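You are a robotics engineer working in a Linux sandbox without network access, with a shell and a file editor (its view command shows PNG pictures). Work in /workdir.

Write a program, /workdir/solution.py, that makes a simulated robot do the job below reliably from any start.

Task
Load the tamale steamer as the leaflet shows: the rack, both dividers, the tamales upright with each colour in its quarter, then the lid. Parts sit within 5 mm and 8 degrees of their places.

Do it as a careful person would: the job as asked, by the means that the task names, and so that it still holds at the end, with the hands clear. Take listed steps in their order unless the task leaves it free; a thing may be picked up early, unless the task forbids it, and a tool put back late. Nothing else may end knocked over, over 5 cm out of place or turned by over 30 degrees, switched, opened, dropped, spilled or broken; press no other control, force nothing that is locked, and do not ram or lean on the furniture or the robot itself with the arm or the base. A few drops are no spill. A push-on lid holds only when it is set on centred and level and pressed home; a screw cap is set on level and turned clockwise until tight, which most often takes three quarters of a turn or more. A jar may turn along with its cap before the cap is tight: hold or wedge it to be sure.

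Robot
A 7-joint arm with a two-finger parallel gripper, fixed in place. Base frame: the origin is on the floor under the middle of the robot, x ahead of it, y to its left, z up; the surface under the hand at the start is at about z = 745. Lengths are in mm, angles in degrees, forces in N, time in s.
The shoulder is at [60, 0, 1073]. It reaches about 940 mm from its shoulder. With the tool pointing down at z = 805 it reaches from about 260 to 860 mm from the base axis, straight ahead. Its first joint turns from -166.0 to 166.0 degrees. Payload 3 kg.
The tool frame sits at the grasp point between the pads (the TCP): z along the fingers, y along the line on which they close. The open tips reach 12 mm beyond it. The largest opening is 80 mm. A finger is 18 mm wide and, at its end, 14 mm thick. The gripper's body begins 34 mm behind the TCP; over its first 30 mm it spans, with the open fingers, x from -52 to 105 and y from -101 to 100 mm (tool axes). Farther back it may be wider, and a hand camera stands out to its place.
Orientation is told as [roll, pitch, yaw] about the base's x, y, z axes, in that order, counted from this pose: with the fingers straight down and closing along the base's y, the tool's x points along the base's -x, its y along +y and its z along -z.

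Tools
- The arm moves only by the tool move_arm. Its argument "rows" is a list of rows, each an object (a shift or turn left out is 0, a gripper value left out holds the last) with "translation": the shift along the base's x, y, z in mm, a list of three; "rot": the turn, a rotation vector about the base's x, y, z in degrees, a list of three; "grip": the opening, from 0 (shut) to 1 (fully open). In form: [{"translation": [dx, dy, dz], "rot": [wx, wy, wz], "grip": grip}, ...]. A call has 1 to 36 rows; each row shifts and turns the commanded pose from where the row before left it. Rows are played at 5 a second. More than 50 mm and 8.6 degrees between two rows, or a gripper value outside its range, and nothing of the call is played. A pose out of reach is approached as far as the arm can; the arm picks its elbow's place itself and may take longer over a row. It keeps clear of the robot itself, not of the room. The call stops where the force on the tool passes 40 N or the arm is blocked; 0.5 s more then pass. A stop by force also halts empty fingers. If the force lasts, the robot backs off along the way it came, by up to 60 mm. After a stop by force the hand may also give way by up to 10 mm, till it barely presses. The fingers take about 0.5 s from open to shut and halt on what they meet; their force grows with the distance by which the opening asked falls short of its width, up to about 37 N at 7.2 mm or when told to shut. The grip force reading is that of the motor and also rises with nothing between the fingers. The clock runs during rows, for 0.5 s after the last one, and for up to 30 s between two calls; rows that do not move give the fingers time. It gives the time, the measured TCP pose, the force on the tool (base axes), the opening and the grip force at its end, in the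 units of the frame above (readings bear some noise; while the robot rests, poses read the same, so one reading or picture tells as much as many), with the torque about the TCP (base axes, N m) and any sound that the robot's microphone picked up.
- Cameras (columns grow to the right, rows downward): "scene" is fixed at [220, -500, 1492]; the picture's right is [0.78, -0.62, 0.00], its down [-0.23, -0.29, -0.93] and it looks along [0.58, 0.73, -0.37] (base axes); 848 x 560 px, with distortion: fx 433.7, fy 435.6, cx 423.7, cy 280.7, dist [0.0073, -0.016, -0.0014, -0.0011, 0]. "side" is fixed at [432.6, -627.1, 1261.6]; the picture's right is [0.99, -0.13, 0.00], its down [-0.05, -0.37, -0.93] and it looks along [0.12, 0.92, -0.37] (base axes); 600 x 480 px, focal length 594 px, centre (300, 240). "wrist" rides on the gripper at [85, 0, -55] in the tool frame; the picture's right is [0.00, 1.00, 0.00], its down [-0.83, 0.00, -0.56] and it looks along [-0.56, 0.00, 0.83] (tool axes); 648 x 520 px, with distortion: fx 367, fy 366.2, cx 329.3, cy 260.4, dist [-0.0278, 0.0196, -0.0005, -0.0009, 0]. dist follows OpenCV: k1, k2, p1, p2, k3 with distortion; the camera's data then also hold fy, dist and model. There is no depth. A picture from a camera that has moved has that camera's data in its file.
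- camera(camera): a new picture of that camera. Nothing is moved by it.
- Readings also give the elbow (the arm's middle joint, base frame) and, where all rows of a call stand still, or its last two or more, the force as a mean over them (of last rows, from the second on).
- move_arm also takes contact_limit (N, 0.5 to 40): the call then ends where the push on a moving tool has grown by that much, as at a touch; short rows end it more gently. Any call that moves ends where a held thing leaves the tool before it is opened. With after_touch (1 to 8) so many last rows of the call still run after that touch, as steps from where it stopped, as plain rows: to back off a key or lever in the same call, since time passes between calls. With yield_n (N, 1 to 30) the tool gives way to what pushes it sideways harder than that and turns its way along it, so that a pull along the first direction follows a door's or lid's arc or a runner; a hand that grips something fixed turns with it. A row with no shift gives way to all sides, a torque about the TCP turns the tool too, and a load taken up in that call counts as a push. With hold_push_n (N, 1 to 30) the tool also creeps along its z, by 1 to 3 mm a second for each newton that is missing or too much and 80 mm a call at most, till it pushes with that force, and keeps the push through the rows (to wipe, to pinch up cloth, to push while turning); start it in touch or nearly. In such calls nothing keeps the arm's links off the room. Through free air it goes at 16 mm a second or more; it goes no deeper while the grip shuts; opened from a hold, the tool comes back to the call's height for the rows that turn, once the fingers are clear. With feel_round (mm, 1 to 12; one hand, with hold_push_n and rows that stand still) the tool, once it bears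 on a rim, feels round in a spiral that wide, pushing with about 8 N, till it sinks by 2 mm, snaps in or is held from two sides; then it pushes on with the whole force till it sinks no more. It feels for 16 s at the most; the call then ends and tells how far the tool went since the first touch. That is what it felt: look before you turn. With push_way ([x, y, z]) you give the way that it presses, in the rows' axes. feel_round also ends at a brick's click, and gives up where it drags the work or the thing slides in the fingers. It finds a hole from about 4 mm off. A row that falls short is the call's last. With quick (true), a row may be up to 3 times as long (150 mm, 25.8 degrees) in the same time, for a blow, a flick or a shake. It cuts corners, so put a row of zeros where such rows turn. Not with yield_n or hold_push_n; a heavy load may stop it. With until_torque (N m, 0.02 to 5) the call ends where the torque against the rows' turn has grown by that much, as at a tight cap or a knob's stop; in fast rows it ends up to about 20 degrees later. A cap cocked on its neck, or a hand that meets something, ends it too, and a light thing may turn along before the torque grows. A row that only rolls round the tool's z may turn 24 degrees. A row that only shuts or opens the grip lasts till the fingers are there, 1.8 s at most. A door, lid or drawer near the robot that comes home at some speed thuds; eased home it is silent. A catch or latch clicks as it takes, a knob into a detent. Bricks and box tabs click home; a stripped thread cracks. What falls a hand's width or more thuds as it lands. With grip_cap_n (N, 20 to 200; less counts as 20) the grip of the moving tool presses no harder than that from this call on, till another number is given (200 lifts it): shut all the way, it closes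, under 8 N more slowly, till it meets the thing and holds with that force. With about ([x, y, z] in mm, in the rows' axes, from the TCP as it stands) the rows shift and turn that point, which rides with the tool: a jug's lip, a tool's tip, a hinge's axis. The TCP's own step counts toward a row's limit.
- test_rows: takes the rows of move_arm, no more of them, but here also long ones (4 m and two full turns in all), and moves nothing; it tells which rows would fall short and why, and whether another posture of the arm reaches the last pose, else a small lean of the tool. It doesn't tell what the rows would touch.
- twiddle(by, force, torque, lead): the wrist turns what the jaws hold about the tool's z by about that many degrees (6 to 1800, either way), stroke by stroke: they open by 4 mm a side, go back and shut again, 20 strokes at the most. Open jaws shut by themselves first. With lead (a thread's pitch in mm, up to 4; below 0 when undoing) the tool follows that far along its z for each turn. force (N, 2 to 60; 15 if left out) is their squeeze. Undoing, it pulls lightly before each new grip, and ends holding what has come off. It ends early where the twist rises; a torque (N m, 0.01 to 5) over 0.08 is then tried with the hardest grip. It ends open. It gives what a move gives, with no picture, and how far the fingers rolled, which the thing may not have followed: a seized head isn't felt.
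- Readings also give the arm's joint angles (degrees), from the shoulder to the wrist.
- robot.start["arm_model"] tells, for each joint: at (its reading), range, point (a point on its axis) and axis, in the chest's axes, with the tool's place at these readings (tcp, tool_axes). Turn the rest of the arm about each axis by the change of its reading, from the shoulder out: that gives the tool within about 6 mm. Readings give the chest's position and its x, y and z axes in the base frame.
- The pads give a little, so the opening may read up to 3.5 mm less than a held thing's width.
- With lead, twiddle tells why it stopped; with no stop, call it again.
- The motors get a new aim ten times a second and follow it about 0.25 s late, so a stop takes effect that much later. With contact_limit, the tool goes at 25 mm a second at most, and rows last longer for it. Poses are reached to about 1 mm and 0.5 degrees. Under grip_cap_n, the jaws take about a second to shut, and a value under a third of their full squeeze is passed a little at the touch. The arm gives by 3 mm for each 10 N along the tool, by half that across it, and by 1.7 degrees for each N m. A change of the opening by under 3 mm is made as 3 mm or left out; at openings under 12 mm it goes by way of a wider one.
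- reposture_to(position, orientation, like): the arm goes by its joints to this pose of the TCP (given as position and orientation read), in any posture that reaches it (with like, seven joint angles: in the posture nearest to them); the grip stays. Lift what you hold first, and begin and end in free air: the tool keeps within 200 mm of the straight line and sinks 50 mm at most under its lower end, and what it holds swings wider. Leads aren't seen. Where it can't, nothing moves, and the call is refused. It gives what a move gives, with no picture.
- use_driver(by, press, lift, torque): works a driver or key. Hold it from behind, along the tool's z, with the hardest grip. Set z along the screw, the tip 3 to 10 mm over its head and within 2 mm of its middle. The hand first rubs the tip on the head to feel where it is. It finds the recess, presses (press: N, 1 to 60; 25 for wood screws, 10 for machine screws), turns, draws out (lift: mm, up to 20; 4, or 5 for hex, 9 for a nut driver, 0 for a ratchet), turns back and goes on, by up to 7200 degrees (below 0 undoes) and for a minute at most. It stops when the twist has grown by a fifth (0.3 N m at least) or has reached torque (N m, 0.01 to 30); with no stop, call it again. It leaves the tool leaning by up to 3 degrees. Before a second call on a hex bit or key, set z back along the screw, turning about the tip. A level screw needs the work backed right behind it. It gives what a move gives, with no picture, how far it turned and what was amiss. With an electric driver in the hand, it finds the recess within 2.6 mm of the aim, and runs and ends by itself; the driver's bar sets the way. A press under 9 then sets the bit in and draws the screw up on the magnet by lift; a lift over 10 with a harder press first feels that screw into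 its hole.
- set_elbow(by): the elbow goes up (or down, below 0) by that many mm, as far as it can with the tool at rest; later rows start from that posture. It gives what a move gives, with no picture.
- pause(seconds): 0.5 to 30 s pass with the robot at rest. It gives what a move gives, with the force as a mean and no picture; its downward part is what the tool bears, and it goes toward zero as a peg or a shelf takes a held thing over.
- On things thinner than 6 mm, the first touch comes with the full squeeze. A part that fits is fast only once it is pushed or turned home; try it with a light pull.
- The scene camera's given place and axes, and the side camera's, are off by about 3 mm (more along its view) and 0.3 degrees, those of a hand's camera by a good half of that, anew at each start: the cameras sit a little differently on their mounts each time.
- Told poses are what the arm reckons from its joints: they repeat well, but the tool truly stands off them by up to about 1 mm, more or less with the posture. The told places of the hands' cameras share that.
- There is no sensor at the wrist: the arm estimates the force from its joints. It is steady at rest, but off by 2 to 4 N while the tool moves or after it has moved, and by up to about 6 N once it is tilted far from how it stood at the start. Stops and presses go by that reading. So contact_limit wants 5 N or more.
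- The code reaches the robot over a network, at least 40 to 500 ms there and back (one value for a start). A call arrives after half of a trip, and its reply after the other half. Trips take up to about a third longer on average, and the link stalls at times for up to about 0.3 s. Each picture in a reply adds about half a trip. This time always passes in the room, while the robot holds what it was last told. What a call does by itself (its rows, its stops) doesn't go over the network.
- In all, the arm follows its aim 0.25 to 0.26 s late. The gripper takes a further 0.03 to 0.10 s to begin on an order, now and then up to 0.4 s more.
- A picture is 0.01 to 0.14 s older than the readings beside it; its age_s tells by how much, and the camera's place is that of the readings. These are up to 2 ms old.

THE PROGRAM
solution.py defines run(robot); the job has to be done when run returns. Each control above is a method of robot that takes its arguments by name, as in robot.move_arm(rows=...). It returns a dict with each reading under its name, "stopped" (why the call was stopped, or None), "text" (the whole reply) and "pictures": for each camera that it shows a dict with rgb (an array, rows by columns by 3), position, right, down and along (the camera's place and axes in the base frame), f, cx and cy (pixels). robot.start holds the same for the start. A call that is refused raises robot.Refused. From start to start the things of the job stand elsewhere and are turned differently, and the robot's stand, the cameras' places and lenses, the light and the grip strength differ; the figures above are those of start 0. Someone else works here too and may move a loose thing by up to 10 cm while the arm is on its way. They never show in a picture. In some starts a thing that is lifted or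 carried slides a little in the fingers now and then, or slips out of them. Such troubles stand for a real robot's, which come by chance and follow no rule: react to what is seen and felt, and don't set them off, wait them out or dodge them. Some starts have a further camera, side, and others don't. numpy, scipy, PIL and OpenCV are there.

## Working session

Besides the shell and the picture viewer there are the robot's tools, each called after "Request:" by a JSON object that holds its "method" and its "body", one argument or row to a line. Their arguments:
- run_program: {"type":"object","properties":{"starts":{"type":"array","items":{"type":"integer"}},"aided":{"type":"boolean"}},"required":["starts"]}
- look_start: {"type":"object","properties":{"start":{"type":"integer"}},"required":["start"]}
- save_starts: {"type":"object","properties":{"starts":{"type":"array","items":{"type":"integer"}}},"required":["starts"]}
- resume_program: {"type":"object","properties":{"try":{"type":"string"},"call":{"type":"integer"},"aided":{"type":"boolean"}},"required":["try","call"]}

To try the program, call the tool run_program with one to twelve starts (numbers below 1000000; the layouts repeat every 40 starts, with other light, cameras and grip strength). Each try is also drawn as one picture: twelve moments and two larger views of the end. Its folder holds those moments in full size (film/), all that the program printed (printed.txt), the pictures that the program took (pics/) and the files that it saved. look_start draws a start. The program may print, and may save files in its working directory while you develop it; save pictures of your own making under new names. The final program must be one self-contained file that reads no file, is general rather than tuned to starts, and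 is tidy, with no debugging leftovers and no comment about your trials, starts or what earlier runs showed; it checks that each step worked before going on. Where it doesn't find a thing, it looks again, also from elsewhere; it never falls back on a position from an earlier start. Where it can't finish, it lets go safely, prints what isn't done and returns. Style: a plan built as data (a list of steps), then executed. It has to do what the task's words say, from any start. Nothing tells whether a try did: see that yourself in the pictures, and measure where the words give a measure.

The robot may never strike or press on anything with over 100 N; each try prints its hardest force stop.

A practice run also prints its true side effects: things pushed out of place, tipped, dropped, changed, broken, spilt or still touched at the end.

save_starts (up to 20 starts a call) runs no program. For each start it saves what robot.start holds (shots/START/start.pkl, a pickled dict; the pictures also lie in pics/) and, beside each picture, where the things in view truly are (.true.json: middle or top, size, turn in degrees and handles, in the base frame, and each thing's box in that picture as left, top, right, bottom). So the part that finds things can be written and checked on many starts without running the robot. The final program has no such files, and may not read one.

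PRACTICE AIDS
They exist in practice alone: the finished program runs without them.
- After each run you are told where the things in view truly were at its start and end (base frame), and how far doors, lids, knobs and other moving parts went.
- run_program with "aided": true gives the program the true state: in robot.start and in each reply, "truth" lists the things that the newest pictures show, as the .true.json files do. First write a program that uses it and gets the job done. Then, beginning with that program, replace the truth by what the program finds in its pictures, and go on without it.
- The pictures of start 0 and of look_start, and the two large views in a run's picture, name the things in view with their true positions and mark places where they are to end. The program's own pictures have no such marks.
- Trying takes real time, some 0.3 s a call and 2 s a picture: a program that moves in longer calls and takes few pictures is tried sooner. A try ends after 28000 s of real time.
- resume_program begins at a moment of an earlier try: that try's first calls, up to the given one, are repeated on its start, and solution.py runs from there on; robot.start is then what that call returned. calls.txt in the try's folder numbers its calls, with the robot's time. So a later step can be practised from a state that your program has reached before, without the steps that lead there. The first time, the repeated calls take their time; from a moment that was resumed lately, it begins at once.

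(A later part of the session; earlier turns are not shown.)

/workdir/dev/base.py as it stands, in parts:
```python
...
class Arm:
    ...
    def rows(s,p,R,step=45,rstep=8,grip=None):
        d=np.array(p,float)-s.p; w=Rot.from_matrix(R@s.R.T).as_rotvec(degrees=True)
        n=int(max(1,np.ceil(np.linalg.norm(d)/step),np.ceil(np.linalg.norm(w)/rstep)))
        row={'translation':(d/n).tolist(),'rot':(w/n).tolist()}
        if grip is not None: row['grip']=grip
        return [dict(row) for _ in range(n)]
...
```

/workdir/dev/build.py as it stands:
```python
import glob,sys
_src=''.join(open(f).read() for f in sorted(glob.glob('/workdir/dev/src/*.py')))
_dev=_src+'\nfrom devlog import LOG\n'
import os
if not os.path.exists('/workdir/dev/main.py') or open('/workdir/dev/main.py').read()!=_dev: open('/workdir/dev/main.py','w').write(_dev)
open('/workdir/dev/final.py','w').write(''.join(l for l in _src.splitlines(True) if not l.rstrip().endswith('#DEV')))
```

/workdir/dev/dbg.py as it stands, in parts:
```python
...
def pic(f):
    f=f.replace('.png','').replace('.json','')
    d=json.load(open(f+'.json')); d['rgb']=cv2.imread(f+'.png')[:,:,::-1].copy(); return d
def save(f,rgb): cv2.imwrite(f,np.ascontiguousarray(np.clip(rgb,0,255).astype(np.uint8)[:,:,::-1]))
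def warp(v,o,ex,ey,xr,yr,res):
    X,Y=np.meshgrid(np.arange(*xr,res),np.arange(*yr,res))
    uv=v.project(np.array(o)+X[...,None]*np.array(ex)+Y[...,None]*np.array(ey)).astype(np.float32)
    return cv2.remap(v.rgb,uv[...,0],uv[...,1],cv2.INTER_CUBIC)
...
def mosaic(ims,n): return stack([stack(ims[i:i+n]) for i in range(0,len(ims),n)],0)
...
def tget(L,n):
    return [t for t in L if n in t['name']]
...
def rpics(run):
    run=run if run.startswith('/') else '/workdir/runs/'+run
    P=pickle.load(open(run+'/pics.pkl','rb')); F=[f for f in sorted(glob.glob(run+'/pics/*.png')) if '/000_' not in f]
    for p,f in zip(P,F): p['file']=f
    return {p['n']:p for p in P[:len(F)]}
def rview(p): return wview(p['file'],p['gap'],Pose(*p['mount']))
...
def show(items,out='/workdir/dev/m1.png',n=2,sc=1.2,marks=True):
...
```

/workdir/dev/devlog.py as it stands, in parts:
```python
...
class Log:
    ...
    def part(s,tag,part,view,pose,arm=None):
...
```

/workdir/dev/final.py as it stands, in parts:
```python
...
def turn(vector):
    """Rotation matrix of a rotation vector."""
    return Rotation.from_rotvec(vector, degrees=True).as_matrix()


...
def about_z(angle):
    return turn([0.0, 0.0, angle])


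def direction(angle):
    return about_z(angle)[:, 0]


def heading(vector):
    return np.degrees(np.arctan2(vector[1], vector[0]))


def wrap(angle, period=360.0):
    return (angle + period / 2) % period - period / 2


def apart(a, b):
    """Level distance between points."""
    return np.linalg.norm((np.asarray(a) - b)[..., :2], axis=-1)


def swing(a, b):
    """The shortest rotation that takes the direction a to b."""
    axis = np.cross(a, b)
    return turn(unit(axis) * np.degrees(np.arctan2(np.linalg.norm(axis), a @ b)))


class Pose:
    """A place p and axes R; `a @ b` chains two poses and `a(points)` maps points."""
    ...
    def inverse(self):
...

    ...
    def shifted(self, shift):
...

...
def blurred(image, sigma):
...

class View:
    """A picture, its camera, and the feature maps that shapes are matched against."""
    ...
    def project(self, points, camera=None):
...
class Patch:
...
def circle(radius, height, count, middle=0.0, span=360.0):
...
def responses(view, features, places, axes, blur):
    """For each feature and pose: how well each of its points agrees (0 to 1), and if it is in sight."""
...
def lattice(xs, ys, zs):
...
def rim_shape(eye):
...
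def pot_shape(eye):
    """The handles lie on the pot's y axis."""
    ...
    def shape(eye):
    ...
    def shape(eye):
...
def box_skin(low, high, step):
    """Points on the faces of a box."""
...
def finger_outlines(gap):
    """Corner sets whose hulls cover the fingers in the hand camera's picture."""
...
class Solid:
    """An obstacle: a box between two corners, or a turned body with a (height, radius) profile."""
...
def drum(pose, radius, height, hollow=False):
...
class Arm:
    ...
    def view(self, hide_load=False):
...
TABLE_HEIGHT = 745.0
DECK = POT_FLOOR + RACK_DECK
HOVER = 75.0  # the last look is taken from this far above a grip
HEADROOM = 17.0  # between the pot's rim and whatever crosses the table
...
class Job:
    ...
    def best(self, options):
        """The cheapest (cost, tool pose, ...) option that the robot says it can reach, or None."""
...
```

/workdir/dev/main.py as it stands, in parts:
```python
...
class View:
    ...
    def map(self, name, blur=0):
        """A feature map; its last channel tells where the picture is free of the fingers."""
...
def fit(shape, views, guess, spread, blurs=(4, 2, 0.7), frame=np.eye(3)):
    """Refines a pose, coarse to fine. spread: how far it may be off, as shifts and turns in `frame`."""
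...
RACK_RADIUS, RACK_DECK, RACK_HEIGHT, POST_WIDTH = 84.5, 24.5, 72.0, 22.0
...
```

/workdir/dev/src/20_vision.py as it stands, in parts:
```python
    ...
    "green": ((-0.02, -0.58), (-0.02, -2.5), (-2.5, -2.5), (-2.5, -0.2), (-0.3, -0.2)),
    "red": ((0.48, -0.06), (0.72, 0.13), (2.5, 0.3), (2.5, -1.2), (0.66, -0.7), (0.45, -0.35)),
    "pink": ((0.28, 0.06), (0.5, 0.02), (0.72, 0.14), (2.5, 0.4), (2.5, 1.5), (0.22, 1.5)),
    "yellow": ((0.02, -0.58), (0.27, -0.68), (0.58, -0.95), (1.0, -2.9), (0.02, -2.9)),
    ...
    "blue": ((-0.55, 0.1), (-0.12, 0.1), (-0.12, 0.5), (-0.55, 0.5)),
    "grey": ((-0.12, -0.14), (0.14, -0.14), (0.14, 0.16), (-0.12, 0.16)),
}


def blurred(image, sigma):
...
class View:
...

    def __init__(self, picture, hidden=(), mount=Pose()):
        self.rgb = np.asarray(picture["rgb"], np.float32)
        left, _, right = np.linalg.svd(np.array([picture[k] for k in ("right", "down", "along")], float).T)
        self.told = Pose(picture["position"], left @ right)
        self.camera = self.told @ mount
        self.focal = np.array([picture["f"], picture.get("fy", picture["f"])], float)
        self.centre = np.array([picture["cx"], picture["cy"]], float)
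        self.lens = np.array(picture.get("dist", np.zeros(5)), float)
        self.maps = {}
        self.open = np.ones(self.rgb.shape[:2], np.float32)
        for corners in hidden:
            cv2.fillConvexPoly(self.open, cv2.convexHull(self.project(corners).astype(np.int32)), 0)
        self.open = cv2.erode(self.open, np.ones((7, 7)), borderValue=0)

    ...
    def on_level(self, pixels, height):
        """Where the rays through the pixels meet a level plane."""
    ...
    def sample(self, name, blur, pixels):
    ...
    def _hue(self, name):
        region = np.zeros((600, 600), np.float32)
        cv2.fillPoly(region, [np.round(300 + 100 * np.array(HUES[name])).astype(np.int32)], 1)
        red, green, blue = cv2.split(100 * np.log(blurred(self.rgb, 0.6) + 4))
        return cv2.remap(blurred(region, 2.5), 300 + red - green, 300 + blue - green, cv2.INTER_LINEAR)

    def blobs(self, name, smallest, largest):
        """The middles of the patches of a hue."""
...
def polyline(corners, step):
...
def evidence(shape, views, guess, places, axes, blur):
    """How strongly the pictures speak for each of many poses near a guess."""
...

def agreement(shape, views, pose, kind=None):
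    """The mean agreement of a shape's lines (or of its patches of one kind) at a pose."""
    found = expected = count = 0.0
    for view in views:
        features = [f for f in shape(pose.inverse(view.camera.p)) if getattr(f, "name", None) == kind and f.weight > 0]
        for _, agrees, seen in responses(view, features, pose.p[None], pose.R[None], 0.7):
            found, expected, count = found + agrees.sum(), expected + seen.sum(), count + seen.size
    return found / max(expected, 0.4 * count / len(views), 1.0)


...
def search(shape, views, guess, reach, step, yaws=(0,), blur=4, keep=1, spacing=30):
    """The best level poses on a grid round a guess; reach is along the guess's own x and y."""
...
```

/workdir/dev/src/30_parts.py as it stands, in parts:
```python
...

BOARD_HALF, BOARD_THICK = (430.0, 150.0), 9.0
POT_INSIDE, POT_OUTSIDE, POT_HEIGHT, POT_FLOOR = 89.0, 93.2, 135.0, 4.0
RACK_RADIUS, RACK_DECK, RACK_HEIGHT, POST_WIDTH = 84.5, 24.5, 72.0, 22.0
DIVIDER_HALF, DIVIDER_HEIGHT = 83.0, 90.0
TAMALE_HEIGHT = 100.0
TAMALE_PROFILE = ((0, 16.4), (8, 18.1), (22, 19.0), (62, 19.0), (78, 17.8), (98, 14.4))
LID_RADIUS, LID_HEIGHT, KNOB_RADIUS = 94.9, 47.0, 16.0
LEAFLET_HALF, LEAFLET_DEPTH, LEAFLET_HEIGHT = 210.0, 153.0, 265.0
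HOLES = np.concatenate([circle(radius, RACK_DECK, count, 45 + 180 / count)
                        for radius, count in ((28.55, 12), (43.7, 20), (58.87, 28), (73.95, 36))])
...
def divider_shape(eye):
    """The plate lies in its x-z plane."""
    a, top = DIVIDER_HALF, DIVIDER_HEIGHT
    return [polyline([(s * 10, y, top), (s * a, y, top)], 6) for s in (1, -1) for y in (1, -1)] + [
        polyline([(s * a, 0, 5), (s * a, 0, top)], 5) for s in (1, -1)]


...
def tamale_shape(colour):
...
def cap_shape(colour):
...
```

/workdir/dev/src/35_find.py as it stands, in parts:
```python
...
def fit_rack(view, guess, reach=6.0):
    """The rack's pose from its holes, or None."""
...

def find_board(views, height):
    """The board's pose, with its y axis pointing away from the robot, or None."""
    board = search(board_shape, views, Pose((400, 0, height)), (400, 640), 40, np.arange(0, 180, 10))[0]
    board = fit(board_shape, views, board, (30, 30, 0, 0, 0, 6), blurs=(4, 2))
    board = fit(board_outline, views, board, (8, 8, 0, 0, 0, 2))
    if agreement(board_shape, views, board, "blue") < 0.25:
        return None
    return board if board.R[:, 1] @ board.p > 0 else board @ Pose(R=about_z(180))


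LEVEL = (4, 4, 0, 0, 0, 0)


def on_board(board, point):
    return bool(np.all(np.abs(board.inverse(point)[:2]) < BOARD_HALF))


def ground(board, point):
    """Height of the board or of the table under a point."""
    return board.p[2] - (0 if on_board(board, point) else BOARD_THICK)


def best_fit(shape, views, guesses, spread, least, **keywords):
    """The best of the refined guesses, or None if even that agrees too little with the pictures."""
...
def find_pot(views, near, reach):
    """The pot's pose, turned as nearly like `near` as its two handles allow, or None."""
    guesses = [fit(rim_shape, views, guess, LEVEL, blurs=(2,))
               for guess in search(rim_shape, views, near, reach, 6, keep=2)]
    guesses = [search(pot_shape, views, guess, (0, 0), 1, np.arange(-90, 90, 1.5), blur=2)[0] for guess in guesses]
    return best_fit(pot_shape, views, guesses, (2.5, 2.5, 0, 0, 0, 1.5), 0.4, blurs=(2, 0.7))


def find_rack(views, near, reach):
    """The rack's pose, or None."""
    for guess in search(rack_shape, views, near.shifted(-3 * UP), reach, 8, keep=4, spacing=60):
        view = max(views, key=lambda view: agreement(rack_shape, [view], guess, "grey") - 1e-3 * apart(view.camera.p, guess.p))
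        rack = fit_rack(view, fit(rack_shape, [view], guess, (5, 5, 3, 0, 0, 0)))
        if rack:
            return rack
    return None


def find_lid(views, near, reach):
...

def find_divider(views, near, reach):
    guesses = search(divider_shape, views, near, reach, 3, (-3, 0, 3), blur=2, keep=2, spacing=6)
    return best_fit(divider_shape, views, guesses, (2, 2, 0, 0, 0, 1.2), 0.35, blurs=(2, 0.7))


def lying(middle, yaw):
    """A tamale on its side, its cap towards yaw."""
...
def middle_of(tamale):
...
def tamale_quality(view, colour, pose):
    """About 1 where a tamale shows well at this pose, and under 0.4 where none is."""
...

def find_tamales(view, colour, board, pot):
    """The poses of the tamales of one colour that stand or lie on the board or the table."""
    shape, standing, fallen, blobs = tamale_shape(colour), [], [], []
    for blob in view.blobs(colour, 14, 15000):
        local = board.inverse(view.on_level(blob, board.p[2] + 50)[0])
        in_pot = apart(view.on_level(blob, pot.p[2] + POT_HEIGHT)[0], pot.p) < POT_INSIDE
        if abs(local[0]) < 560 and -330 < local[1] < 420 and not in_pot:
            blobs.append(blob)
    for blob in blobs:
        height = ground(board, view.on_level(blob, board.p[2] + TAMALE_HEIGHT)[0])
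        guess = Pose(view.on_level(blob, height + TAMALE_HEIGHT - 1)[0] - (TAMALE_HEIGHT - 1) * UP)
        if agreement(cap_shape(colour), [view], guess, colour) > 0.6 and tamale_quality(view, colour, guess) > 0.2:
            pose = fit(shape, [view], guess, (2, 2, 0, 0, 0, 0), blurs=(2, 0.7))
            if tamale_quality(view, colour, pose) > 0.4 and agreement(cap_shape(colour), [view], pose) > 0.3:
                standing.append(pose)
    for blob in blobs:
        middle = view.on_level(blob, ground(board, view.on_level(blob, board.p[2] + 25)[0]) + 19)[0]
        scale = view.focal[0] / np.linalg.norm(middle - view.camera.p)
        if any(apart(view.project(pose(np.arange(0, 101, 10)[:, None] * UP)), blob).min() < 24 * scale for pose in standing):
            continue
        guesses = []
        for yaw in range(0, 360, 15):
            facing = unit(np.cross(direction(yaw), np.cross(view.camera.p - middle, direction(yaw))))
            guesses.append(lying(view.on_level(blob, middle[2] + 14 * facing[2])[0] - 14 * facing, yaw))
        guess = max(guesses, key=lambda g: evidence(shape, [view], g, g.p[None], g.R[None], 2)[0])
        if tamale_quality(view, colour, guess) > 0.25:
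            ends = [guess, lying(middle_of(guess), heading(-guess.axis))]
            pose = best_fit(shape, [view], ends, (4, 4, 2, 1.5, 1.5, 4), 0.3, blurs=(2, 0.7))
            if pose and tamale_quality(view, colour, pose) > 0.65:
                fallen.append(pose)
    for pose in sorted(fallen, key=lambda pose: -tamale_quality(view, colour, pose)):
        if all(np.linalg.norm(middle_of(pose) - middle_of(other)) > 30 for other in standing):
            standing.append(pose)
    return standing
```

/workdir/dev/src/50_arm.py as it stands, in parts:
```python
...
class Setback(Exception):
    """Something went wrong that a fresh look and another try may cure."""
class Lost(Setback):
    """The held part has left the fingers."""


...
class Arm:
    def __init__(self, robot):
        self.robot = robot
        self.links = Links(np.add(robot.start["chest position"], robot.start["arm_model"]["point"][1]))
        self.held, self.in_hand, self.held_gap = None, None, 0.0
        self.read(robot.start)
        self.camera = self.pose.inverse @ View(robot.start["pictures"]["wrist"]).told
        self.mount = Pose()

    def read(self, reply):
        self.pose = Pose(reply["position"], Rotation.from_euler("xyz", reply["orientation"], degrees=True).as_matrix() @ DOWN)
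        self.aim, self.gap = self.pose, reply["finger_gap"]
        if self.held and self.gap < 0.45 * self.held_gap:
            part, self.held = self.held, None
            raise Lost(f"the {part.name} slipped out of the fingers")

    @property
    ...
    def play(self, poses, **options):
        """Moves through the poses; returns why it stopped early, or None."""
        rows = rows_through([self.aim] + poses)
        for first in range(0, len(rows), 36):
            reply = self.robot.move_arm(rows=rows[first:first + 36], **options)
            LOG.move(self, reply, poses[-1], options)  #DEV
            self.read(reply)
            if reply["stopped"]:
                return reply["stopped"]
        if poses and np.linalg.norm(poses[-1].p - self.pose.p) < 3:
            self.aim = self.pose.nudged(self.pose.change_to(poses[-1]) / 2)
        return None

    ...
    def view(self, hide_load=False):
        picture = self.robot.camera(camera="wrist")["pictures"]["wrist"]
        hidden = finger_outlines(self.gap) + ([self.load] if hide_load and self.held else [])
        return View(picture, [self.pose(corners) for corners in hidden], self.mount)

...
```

```bash
cd /workdir/dev; cat > t1.py <<'EOF'
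from dbg import *
ims=[]
for run in ['014_start0','014_start21','014_start3','014_start4','014_start6','014_start1']:
    P=rpics(run)
    n=[k for k,p in P.items() if any(f['tag']=='pot' for f in p.get('fits',[]))][0]
    p=P[n]; v=rview(p); f=p['fits'][0]; pot=Pose(*f['pose']); t=tget(p['truth'],'pot')[0]
    print(run,n,pot.yaw,t)
    row=[]
    for side in (1,-1):
        q=pot@Pose(R=about_z(0 if side>0 else 180))
        im=warp(v,q((0,0,112)),q.R[:,0],-q.R[:,1],(-48,48),(-135,-85),0.2)
        for fe in pot_shape(None)[2:8]:
            pass
        for fe in pot_shape(None)[2:]:
            for x in fe.points:
                if x[1]>0: cv2.circle(im,(int((x[0]+48)/.2),int((135-x[1])/.2)),1,(0,255,0),-1)
        row.append(im)
    ims.append(np.hstack(row))
save('m1.png',mosaic(ims,2))
EOF
python3 t1.py
```

```text
014_start0 36 -46.68200766835479 {'name': 'small tamale pot', 'centre': [578.0, 298.0, 821.0], 'size': [182.0, 253.0, 135.0], 'yaw': -46.0, 'tilt': 0, 'foot_top_z': [754.0, 889.0]}
014_start21 22 -46.31770290165314 {'name': 'small tamale pot', 'centre': [428.0, 300.0, 821.0], 'size': [182.0, 253.0, 135.0], 'yaw': -45.0, 'tilt': 0, 'foot_top_z': [754.0, 889.0]}
014_start3 22 -45.992669369304764 {'name': 'small tamale pot', 'centre': [499.0, 300.0, 821.0], 'size': [182.0, 253.0, 135.0], 'yaw': -45.0, 'tilt': 0, 'foot_top_z': [754.0, 889.0]}
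014_start4 23 -46.139361018701436 {'name': 'small tamale pot', 'centre': [605.0, 336.0, 821.0], 'size': [182.0, 253.0, 135.0], 'yaw': -45.0, 'tilt': 0, 'foot_top_z': [754.0, 889.0]}
014_start6 24 -46.01878394723692 {'name': 'small tamale pot', 'centre': [534.0, 336.0, 821.0], 'size': [182.0, 253.0, 135.0], 'yaw': -45.0, 'tilt': 0, 'foot_top_z': [754.0, 889.0]}
014_start1 53 -41.87183523249413 {'name': 'small tamale pot', 'centre': [402.0, 375.0, 821.0], 'size': [182.0, 253.0, 135.0], 'yaw': -42.0, 'tilt': 0, 'foot_top_z': [754.0, 889.0]}
```

View /workdir/dev/m1.png

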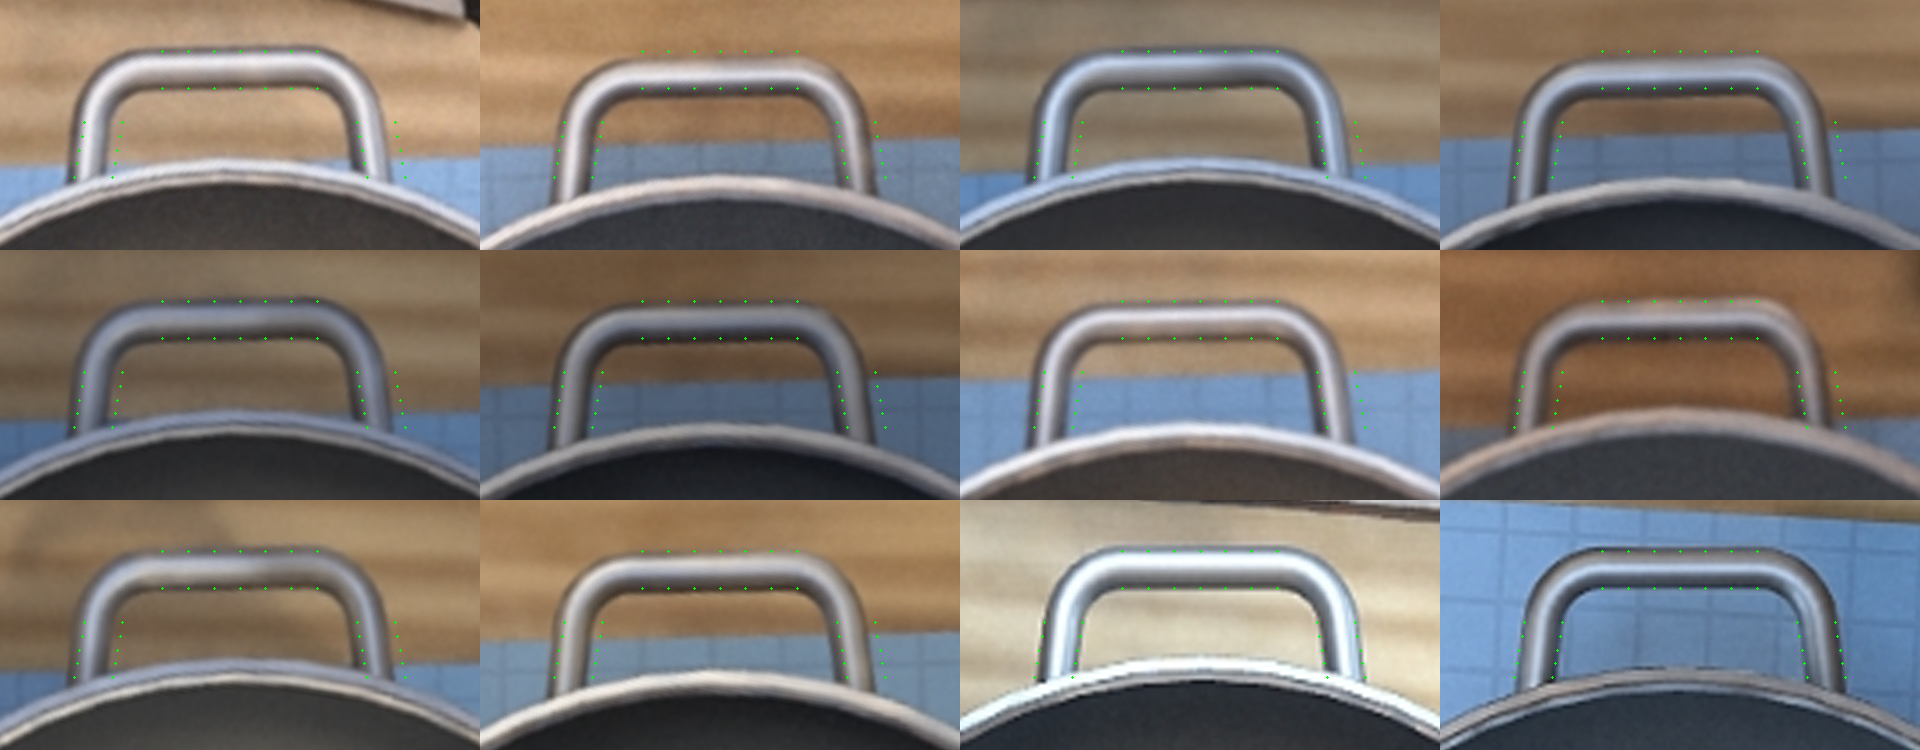

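```bash
cd /workdir/dev; cat > t1.py <<'EOF'
from dbg import *
def true_up(view,pot,mode):
    half=lattice(np.arange(16,38,1.0),np.arange(101,127,1.0),[112]); half=np.r_[half,half*(1,-1,1)]
    L=np.log(view.rgb+20)
    D=blurred(L,0.7)-blurred(L,4)
    if mode==1: D=np.linalg.norm(view.map('edges',1)[...,:2],axis=2)[...,None]
    if mode==2: D=blurred(L,0.7)
    D=np.dstack([D,view.open]).astype(np.float32)
    def asym(t):
        l,r=(cv2.remap(D,*np.moveaxis(view.project(t(half*(s,1,1)))[None].astype(np.float32),2,0),cv2.INTER_LINEAR)[0] for s in (1,-1))
        w=l[:,-1:]*r[:,-1:]
        return (np.abs(l-r)[:,:-1]*w).sum()/w.sum()
    return min((pot@Pose(R=about_z(a)) for a in np.arange(-3,3,0.1)),key=asym)
for run in ['014_start0','014_start21','014_start3','014_start4','014_start6','014_start1','015_start0','015_start12','015_start14','015_start9','015_start4']:
    P=rpics(run); out=[]
    for n,p in P.items():
        F=[f for f in p.get('fits',[]) if f['tag']=='pot' and f['pose']]
        if not F or p['held']: continue
        v=rview(p); pot=Pose(*F[0]['pose'])
        if apart(v.camera.p,pot.p)>30: continue
        t=tget(p['truth'],'pot')[0]
        out.append([wrap(x.yaw-t['yaw'],180) for x in (pot,true_up(v,pot,0),true_up(v,pot,1),true_up(v,pot,2))])
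    print(run,*np.round(out,1)[:5])
EOF
python3 t1.py
```

```text
014_start0 [-0.7  0.4  0.3  0.4] [-0.4  0.2  0.1  0.3] [-0.5  0.4  0.3  0.3] [-0.7  0.3  0.2  0.4]
014_start21 [-1.3 -0.1 -0.1 -0.1] [-1.2 -0.1 -0.2 -0.1] [-1.2 -0.1 -0.1 -0.1] [-1.3 -0.2 -0.1 -0.2] [-1.3  0.2  0.1  0.2]
014_start3 [-1.   0.1  0.1  0.1] [-1.   0.1  0.1  0.1] [-0.9  0.1  0.1  0.1] [-1.   0.1  0.1  0.1]
014_start4 [-1.1  0.1  0.1  0.1] [-1.   0.1  0.1  0.1] [-1.1  0.   0.   0. ] [-1.1  0.1  0.1  0.1]
014_start6 [-1.   0.2  0.1  0.1] [-0.8  0.2  0.1  0.2] [-1.1  0.2  0.1  0.1] [-1.1  0.1  0.   0.1] [-1.1 -0.3 -0.2 -0.3]
014_start1 [0.1 0.1 0.1 0. ] [0.1 0.  0.  0. ] [0.  0.1 0.  0. ] [0.2 0.2 0.1 0.1]
015_start0
015_start12
015_start14
015_start9
015_start4
```

```bash
cd /workdir/dev; cat > t1.py <<'EOF'
from dbg import *
show([('014_start21',33),('014_start21',253),('014_start21',52),('014_start21',231)],n=2,sc=1.0)
a=cv2.imread('m1.png'); b=cv2.imread('/workdir/runs/014_start21/pics/000_scene.png'); 
b=cv2.copyMakeBorder(b,0,a.shape[0]-b.shape[0],0,0,0); cv2.imwrite('m1.png',np.hstack([a,b]))
EOF
python3 t1.py
```

```text
(no output)
```

View /workdir/dev/m1.png

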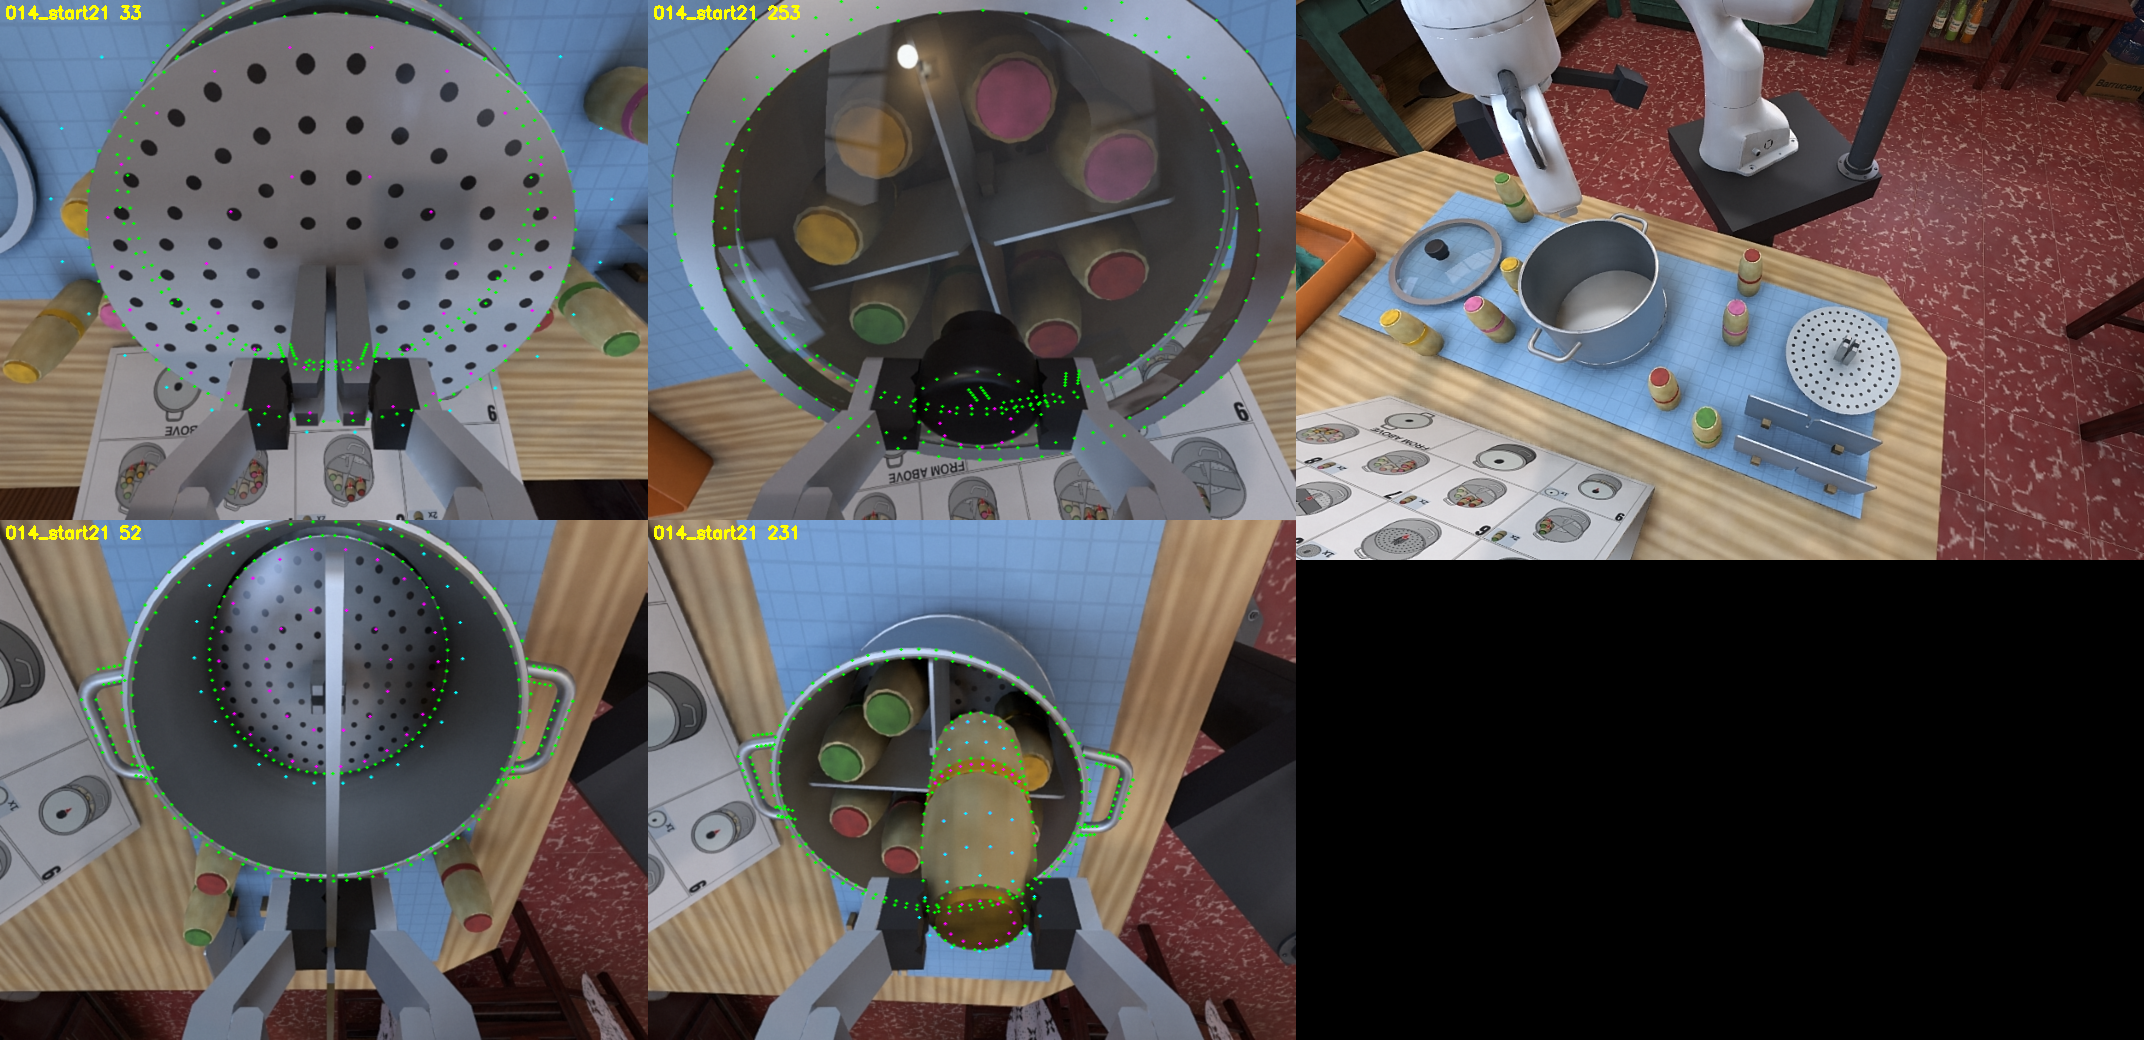

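```bash
cd /workdir/dev; cat > t1.py <<'EOF'
from dbg import *
def agr(view,pose):
    f=s=0
    for _,a,seen in responses(view,rim_shape(None),pose.p[None],pose.R[None],0.7): f+=a.sum(); s+=seen.sum()
    return f/max(s,10),s
for run in ['014_start0','014_start21','014_start3','014_start4','014_start6','014_start1']:
    P=rpics(run)
    for n,p in P.items():
        F=[f for f in p.get('fits',[]) if f['tag']=='pot' and f['pose']]
        if not F or p['held'] not in('rack','lid'): continue
        pot=Pose(*F[0]['pose']); tool=Pose(*p['tool']); H=[tool(c) for c in finger_outlines(p['gap'])]
        held=Pose(*p['fits'][0]['pose']) if p['fits'][0]['pose'] else None
        if p['held']=='rack': H.append(held(circle(RACK_RADIUS,RACK_DECK,36)))
        v=View(pic(p['file']),H,Pose(*p['mount']))
        g=fit(rim_shape,[v],pot,(2,2,0,0,0,0),(2,.7))
        off=[agr(v,fit(rim_shape,[v],pot.shifted(r*direction(a)),(2,2,0,0,0,0),(2,.7)))[0] for r in (20,50,90) for a in range(0,360,60)]
        print(run,n,p['held'],np.round(agr(v,pot),2),np.round(agr(v,g),2),g.p-pot.p,'off',np.round(np.sort(off)[-4:],2))
EOF
python3 t1.py
```

```text
014_start0 47 rack [ 0.32 19.92] [ 0.65 22.69] [0.37 1.58 0.  ] off [0.19 0.2  0.22 0.34]
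014_start21 33 rack [ 0.26 17.49] [ 0.73 17.97] [0.35 1.33 0.  ] off [0.17 0.2  0.21 0.28]
014_start21 253 lid [  0.39 104.68] [  0.39 104.62] [0.01 0.04 0.  ] off [0.2  0.2  0.22 0.24]
014_start3 33 rack [ 0.22 20.  ] [ 0.84 17.07] [0.1 0.9 0. ] off [0.15 0.16 0.16 0.18]
014_start4 34 rack [ 0.16 27.79] [ 0.85 28.34] [-0.57  0.39  0.  ] off [0.2  0.21 0.23 0.25]
014_start6 35 rack [ 0.56 20.07] [ 0.9 20. ] [0.24 0.21 0.  ] off [0.18 0.18 0.24 0.28]
014_start6 266 lid [  0.4  106.97] [  0.43 106.  ] [-0.29  0.08  0.  ] off [0.2  0.21 0.22 0.29]
014_start6 291 lid [  0.4  107.12] [  0.48 108.  ] [-0.17  0.4   0.  ] off [0.19 0.19 0.25 0.26]
014_start6 316 lid [  0.39 106.38] [  0.41 106.  ] [-0.23  0.1   0.  ] off [0.19 0.2  0.24 0.26]
014_start1 64 rack [0.58 9.7 ] [0.79 9.87] [-0.7  0.3  0. ] off [0.2  0.22 0.25 0.34]
```

```bash
cd /workdir/dev; cp -r src src_ctx3 && python3 - <<'EOF'
import re
def sub(f,a,b,n=1):
    s=open('src/'+f).read(); assert s.count(a)>=1,(f,a); open('src/'+f,'w').write(s.replace(a,b) if n==0 else s.replace(a,b,n))
f='20_vision.py'
sub(f,'''    "red": ((0.48, -0.06), (0.72, 0.13), (2.5, 0.3), (2.5, -1.2), (0.66, -0.7), (0.45, -0.35)),
    "pink": ((0.28, 0.06), (0.5, 0.02), (0.72, 0.14), (2.5, 0.4), (2.5, 1.5), (0.22, 1.5)),''',
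'''    "red": ((0.46, -0.02), (0.56, 0.11), (0.72, 0.14), (2.5, 0.3), (2.5, -1.2), (0.66, -0.7), (0.45, -0.35)),
    "pink": ((0.28, 0.06), (0.47, 0.02), (0.56, 0.12), (0.72, 0.15), (2.5, 0.4), (2.5, 1.5), (0.22, 1.5)),''')
sub(f,'''(-0.12, 0.16)),
}
''','''(-0.12, 0.16)),
}
BOARD_HUE = (-0.23, 0.23)
''')
sub(f,'def __init__(self, picture, hidden=(), mount=Pose()):','def __init__(self, picture, hidden=(), mount=Pose(), cast=(0, 0)):')
sub(f,'        self.maps = {}\n','        self.cast, self.maps = cast, {}\n')
sub(f,'''        red, green, blue = cv2.split(100 * np.log(blurred(self.rgb, 0.6) + 4))
        return cv2.remap(blurred(region, 2.5), 300 + red - green, 300 + blue - green, cv2.INTER_LINEAR)
''','''        return cv2.remap(blurred(region, 2.5), (300 + 100 * self.hues()).astype(np.float32), None, cv2.INTER_LINEAR)

    def hues(self):
        levels = np.log(blurred(self.rgb, 0.6) + 4)
        return levels[..., ::2] - levels[..., 1:2] - self.cast
''')
sub(f,'''def agreement(shape, views, pose, kind=None):
    """The mean agreement of a shape's lines (or of its patches of one kind) at a pose."""''','''def agreement(shape, views, pose, kind=None, share=0.4):
    """The mean agreement of a shape's lines (or patches of one kind), less if under `share` is in sight."""''')
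sub(f,'max(expected, 0.4 * count / len(views), 1.0)','max(expected, share * count / len(views), 1.0)')

f='30_parts.py'
sub(f,'BOARD_HALF, BOARD_THICK = (430.0, 150.0), 9.0\n','BOARD_HALF, BOARD_THICK = (430.0, 150.0), 9.0\nTABLE_TOP = 745.0\nBOARD_TOP = TABLE_TOP + BOARD_THICK\n')
sub(f,'TAMALE_HEIGHT = 100.0','TAMALE_HEIGHT, TAMALE_RADIUS = 100.0, 19.0')
sub(f,'HOLES = np','DECK = POT_FLOOR + RACK_DECK\nHOLES = np')
sub(f,'''        polyline([(s * a, 0, 5), (s * a, 0, top)], 5) for s in (1, -1)]
''','''        polyline([(s * a, 0, 5), (s * a, 0, top)], 5) for s in (1, -1)] + [
        polyline([(s * near, np.sign(eye[1]), 0), (s * far, np.sign(eye[1]), 0)], 5)
        for s in (1, -1) for near, far in ((14, 40), (64, a)) if abs(eye[1]) > 15]
''')

f='35_find.py'
sub(f,'''def find_board(views, height):
    """The board's pose, with its y axis pointing away from the robot, or None."""
    board = search(board_shape, views, Pose((400, 0, height)),''','''def find_board(views):
    """The board's pose, with its y axis pointing away from the robot, or None."""
    board = search(board_shape, views, Pose((400, 0, BOARD_TOP)),''')
sub(f,'''LEVEL = (4, 4, 0, 0, 0, 0)


def on_board(board, point):
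    return bool(np.all(np.abs(board.inverse(point)[:2]) < BOARD_HALF))


def ground(board, point):
    """Height of the board or of the table under a point."""
    return board.p[2] - (0 if on_board(board, point) else BOARD_THICK)
''','''def colour_cast(view):
    """How far the hues of a picture are off, judged by the board."""
    board = (view.map("blue")[..., 0] > 0.5) & (view.rgb.max(2) < 245)
    return np.clip(np.median(view.hues()[board], axis=0) - BOARD_HUE, -0.1, 0.1) if board.sum() > 2000 else (0, 0)


def ground(board, point):
    """Height of the board or of the table under a point."""
    return BOARD_TOP if np.all(np.abs(board.inverse(point)[:2]) < BOARD_HALF) else TABLE_TOP


def grounded(view, pose, anchor, lift=0.0):
    """The pose slid along the line of sight to an anchor point, onto the board and onto the table."""
    ray = anchor - view.camera.p
    return [pose.shifted(ray * (level + lift - pose.p[2]) / ray[2]) for level in (BOARD_TOP, TABLE_TOP)]
''')
sub(f,'fit(rim_shape, views, guess, LEVEL, blurs=(2,))','fit(rim_shape, views, guess, (4, 4, 0, 0, 0, 0), blurs=(2,))')
sub(f,'''def find_rack(views''','''def squared_up(view, pot):
    """The pot's pose, turned till each handle is its own mirror image in a picture from above."""
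    half = lattice(np.arange(16, 38), np.r_[-126:-100, 101:127], [112])

    def lopsided(pose):
        left, right = (view.sample("edges", 1, view.project(pose(half * (side, 1, 1)))[None])[0] for side in (1, -1))
        seen = left[:, 2] * right[:, 2]
        return seen @ np.abs(np.hypot(*left.T[:2]) - np.hypot(*right.T[:2])) / (seen.sum() + 1e-6)

    return min((pot @ Pose(R=about_z(angle)) for angle in sorted(np.arange(-3, 3, 0.1), key=abs)), key=lopsided)


def find_rack(views''')
sub(f,'''def find_divider(views, near, reach):
    guesses = search(divider_shape, views, near, reach, 3, (-3, 0, 3), blur=2, keep=2, spacing=6)
    return best_fit(divider_shape, views, guesses, (2, 2, 0, 0, 0, 1.2), 0.35, blurs=(2, 0.7))
''','''def find_divider(views, near, reach, yaws=(-3, 0, 3), leans=(0,)):
    """The pose of a divider that stands on its lower edge, or None."""
    guesses = [guess for lean in leans for guess in search(
        divider_shape, views, near @ Pose(R=turn([lean, 0, 0])), reach, 3, yaws, blur=2, keep=2, spacing=6)]
    guesses.sort(key=lambda guess: -evidence(divider_shape, views, guess, guess.p[None], guess.R[None], 2)[0])
    spread = (2, 2, 0, 2 * any(leans), 0, 1.2)
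    return best_fit(divider_shape, views, guesses[:4], spread, 0.35, blurs=(2, 0.7), frame=near.R)
''')
sub(f,'''def find_tamales(view''','''def find_caps(view, colour, pot):
    """The poses of the tamales of one colour that stand in the pot."""
    shape, found = cap_shape(colour), []
    for blob in view.blobs(colour, 60, 15000):
        guess = Pose(view.on_level(blob, pot.p[2] + DECK + TAMALE_HEIGHT)[0] - TAMALE_HEIGHT * UP)
        if apart(guess.p, pot.p) < POT_INSIDE - 8 and agreement(shape, [view], guess, colour) > 0.5:
            pose = best_fit(shape, [view], [guess], (2, 2, 0, 0, 0, 0), 0.35, blurs=(2, 0.7))
            if pose and agreement(shape, [view], pose, colour) > 0.7:
                found.append(pose)
    return found


def find_tamales(view''')
sub(f,'[0]) + 19)[0]','[0]) + TAMALE_RADIUS)[0]')
sub(f,'ends, (4, 4, 2, 1.5, 1.5, 4), 0.3','ends, (4, 4, 0, 0, 0, 4), 0.3')

f='50_arm.py'
sub(f,'        self.mount = Pose()\n','        self.mount, self.cast = Pose(), (0, 0)\n')
sub(f,'''            part, self.held = self.held, None
            raise Lost(f"the {part.name} slipped out of the fingers")
''','''            part, self.held = self.held, None
            raise Lost(part, self.pose @ self.in_hand)
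''')
sub(f,'''    """The held part has left the fingers."""
''','''    """The held part has left the fingers, about at this pose."""

    def __init__(self, part, pose):
        super().__init__(f"the {part.name} slipped out of the fingers")
        self.part, self.pose = part, pose
''')
sub(f,'''            reply = self.robot.move_arm(rows=rows[first:first + 36], **options)
''','''            try:
                reply = self.robot.move_arm(rows=rows[first:first + 36], **options)
            except self.robot.Refused as refusal:
                raise Setback(f"the arm refused a move ({refusal})")
''')
sub(f,'for corners in hidden], self.mount)','for corners in hidden], self.mount, self.cast)')
EOF
cat > src/45_things.py <<'EOF'
# ---------------------------------------------------------------- the loose parts

@dataclass
class Grip:
    """A tool pose in the part's frame, and what taking the part like this is good for."""
    tool: Pose
    cost: float = 0.0
    use: str = "load"  # or "stand" or "lay", to set a tamale down for a better grip


def grip_at(place, spin, slant=0.0, roll=0.0):
    return Pose(place, about_z(spin) @ turn([roll, 0, 0]) @ turn([0, slant, 0]) @ DOWN)


class Part:
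    """A loose part. Each kind tells its room (solids, skin), its grips, and how it is seen.

    `pose` is None while it is not known, and `seat` is its place in the pot's frame. `widths` are
    the finger gaps that hold it, and `opening` is the gap with which to approach and leave it."""

    def __init__(self, name, seat=None):
        self.name, self.seat, self.pose = name, seat, None
        self.loaded, self.insertions = False, 0

    def outlook(self, tool):
        """The tool pose from above which the part shows well before it is gripped."""
        return tool

    def sits(self, pose):
        """Whether a pose in the pot's frame is good enough. The first insertion has to be the best."""
        return apart(pose.p, self.seat.p) < min(2.7 + 0.6 * self.insertions, 4.6)


class Rack(Part):
    widths, opening = (18, 24), 42
    skin = np.r_[circle(RACK_RADIUS, 0, 24), circle(RACK_RADIUS, RACK_DECK, 24), circle(15, RACK_HEIGHT, 4)]

    def solids(self):
        return [drum(self.pose, RACK_RADIUS, RACK_DECK), Solid(self.pose, (-11, -11, 0), (11, 11, RACK_HEIGHT))]

    def grips(self):
        yield [Grip(grip_at((RACK_HEIGHT + 3) * UP, spin)) for spin in range(0, 360, 90)]

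    def find(self, views, near, reach):
        return find_rack(views, near, reach)

    def refit(self, view, guess):
        pose = fit_rack(view, guess)
        return pose and pose @ Pose(R=about_z(90 * round(wrap(guess.yaw - pose.yaw) / 90)))

    def refit_held(self, view, guess, tool):
        return self.refit(view, guess)

    def sits(self, pose):
        """The dividers centre and turn the rack, so it only has to stand on the floor."""
        return pose.tilt < 3 and abs(pose.p[2] - self.seat.p[2]) < 4


class Divider(Part):
    widths, opening = (0.6, 4), 22
    skin = box_skin((-DIVIDER_HALF, -1, 0), (DIVIDER_HALF, 1, DIVIDER_HEIGHT), 15)

    def __init__(self, name, holder, offsets):
        super().__init__(name)
        self.holder, self.offsets = Pose(holder), offsets

    def solids(self):
        return [Solid(self.pose, (-DIVIDER_HALF, -1, 0), (DIVIDER_HALF, 1, DIVIDER_HEIGHT))]

    def grips(self):
        def grips(slants, rolls):
            return [Grip(grip_at((side * offset, 0, DIVIDER_HEIGHT - 9 + 0.45 * abs(slant)), spin, slant, roll),
                         offset / 10 + abs(slant) / 3 + 2 * abs(roll))
                    for side in (1, -1) for offset in self.offsets for spin in (0, 180) for slant in slants for roll in rolls]
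        yield grips((0, 7, -7, 14, -14), (0,))
        yield grips((7, -7, 14, -14, 20, -20), (0, 1.5, -1.5, 3, -3))

    def outlook(self, tool):
        side = -np.sign(self.pose.R[2, 1]) if self.pose.tilt > 8 else 1
        return Pose(self.pose((0, -45 * side, DIVIDER_HEIGHT)) + 25 * tool.R[:, 0], tool.R)

    def find(self, views, near, reach):
        near = Pose(near.p, about_z(near.yaw))
        return (find_divider(views, near, (15, 30), range(-9, 10, 3), range(-44, 45, 4))
                or find_divider(views, near, reach, range(-90, 90, 4)))

    def refit(self, view, guess):
        pose = best_fit(divider_shape, [view], [guess], (2, 2, 0, 1.5, 0, 1), 0.35, frame=about_z(guess.yaw))
        if pose and pose.tilt < 2:
            upright = Pose(np.r_[pose(DIVIDER_HEIGHT * UP)[:2], pose.p[2]], about_z(pose.yaw))
            return fit(divider_shape, [view], upright, (1, 1, 0, 0, 0, 0.5), (2, 0.7))
        return pose

    def refit_held(self, view, guess, tool):
        """The camera sees a held divider edge on, which tells nothing."""
        return guess

    def sits(self, pose):
        return super().sits(pose) and pose.tilt < 4 and abs(wrap(pose.yaw - self.seat.yaw, 180)) < 3.5


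class Tamale(Part):
    widths = (23, 40)
    skin = np.concatenate([circle(radius, height, 16) for height, radius in TAMALE_PROFILE])
    tight_opening = 35.0  # between its neighbours in the pot

    def __init__(self, colour):
        super().__init__(colour + " tamale")
        self.colour, self.shape = colour, tamale_shape(colour)

    @property
    def opening(self):
        return self.tight_opening if self.loaded else 52

    def solids(self):
        return [Solid(self.pose, profile=TAMALE_PROFILE)]

    def grips(self, pose=None):
        pose = pose or self.pose
        if self.loaded:
            yield [Grip(grip_at((TAMALE_HEIGHT + 3.5) * UP, spin)) for spin in range(0, 360, 5)]
        elif pose.tilt < 45:
            spins = range(0, 360, 15)
            yield [Grip(grip_at((TAMALE_HEIGHT - 1) * UP, spin)) for spin in spins]
            yield [Grip(grip_at(80 * UP, spin, side * slant), slant / 10, "stand")
                   for spin in spins for slant in (0, 15, 25, 35, 45) for side in (1, -1)]
        else:
            upward = heading(pose.R[2])
            sides = ((upward, 1), (upward + 180, -1))
            yield [Grip(grip_at(78 * UP, spin, side * slant), slant / 10, "stand") for spin, side in sides for slant in (45, 55)]
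            yield [Grip(grip_at(height * UP, spin, side * slant), abs(slant - 90) / 10 + abs(height - 50) / 10, "lay")
                   for spin, side in sides for slant in range(60, 136, 15) for height in (22, 36, 50, 64, 78)]

    def refit(self, view, guess):
        if self.loaded:
            cap = cap_shape(self.colour)
            pose = best_fit(cap, [view], search(cap, [view], guess, (12, 12), 2, blur=2), (1.5, 1.5, 0, 0, 0, 0), 0.35, blurs=(2, 0.7))
            return pose if pose and agreement(cap, [view], pose, self.colour) > 0.7 else None
        if guess.tilt < 45:
            tries = [(grounded(view, Pose(guess.p), guess(TAMALE_HEIGHT * UP)), (2.5, 2.5, 0, 0, 0, 0), 0.5)]
        else:
            level = lying(middle_of(guess), heading(guess.axis))
            tries = [(grounded(view, level, middle_of(level), TAMALE_RADIUS), (3, 3, 0, 0, 0, 3), 0.65),
                     ([guess], (3, 3, 3, 3, 3, 3), 0.6)]
        for guesses, spread, least in tries:
            pose = best_fit(self.shape, [view], guesses, spread, 0.3)
            if pose and tamale_quality(view, self.colour, pose) > least:
                return Pose(pose.p, swing(UP, pose.axis))
        return None

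    def refit_held(self, view, guess, tool):
        for scale in (1, 3):
            spread = (2 * scale, 0.6, 2 * scale, 0.6, 2.5 * scale, 0)
            pose = fit(self.shape, [view], guess, spread, (8, 4, 2, 0.7), tool.R)
            if tamale_quality(view, self.colour, pose) > 0.6:
                return pose
        return None


class Lid(Part):
    widths, opening = (24, 35), 52
    skin = np.r_[circle(LID_RADIUS, 0, 24), circle(KNOB_RADIUS, LID_HEIGHT, 6)]

    def solids(self):
        return [Solid(self.pose, profile=((0, LID_RADIUS), (9, LID_RADIUS), (22, 20))), drum(self.pose, KNOB_RADIUS, LID_HEIGHT)]

    def grips(self):
        for slants in ((0,), (10, -10, 20, -20, 30)):
            yield [Grip(grip_at(43 * UP, spin, slant), abs(slant) / 5) for spin in range(0, 360, 15) for slant in slants]

    def find(self, views, near, reach):
        return find_lid(views, near, reach)

    def refit(self, view, guess):
        pose = best_fit(lid_shape, [view], [guess], (3, 3, 2, 1, 1, 0), 0.5)
        if pose and not self.loaded and pose.tilt < 2:
            return best_fit(lid_shape, [view], grounded(view, Pose(pose.p), pose.p), (1, 1, 0, 0, 0, 0), 0.5, blurs=(2, 0.7)) or pose
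        return pose

    def refit_held(self, view, guess, tool):
        return best_fit(lid_shape, [view], [guess], (1.5, 0.7, 2, 1, 2, 0), 0.3, blurs=(8, 4, 2, 0.7), frame=tool.R)

    def sits(self, pose):
        return super().sits(pose) and pose.tilt < 1.8 and abs(pose.p[2] - self.seat.p[2]) < 4


EOF
grep -n "held lid\|check lid\|hover lid" ../runs/014_*/log.txt | cut -c9-220
```

```text
014_start21/log.txt:284:[245] hover lid [659.   69.3 777.8] yaw -45.1 tilt 0.5 | true [ 1.  -1.7  0.8] dyaw -0.1 tilt 0 moved [ 1.6  2.4 -0.8]
014_start21/log.txt:291:[253] held lid [427.9 297.4 929.6] yaw -16.2 tilt 1.9 | true [ 0.9 -0.6  1.6] dyaw -0.2 tilt 2 slid [ 0.5 -1.7 -0.1] [-1.9  0.2 -0. ]
014_start21/log.txt:299:[261] check lid [426.8 297.9 904.7] yaw -16.2 tilt 0.3 | true [-0.2 -1.1 -0.3] dyaw -0.2 tilt 0 inpot [ -0.9  -0.9 127.2] 30.0
014_start6/log.txt:298:[258] hover lid [765.2 103.5 779.6] yaw -44.6 tilt 0.7 | true [ 1.2 -2.5  2.6] dyaw 0.4 tilt 0 moved [-0.8  0.  -3.1]
014_start6/log.txt:305:[266] held lid [534.8 330.1 930.9] yaw -16.7 tilt 0.6 | true [ 1.8 -1.9  2.9] dyaw 0.3 tilt 1 slid [ 0.1 -1.2 -1.4] [ 0.2  0.3 -0. ]
014_start6/log.txt:323:[283] hover lid [765.7 103.3 779.5] yaw -44.7 tilt 0.6 | true [ 1.7 -2.7  2.5] dyaw 0.3 tilt 0 moved [ 0.5 -0.2 -1.9]
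014_start6/log.txt:330:[291] held lid [534.6 330.6 930.9] yaw -17.1 tilt 0.4 | true [ 1.6 -1.4  2.9] dyaw 0.9 tilt 1 slid [ 0.4 -1.3 -1.9] [-0.1  0.2  0. ]
014_start6/log.txt:348:[308] hover lid [766.3 103.4 779.7] yaw -44.8 tilt 0.7 | true [ 1.3 -2.6  2.7] dyaw 1.2 tilt 0 moved [ 0.  -0.5 -1.5]
014_start6/log.txt:355:[316] held lid [535.3 331.6 930.7] yaw -17.0 tilt 0.3 | true [ 1.3 -1.4  2.7] dyaw 1.0 tilt 0 slid [-0.1 -1.2 -1.2] [-0.1  0.3 -0. ]
```

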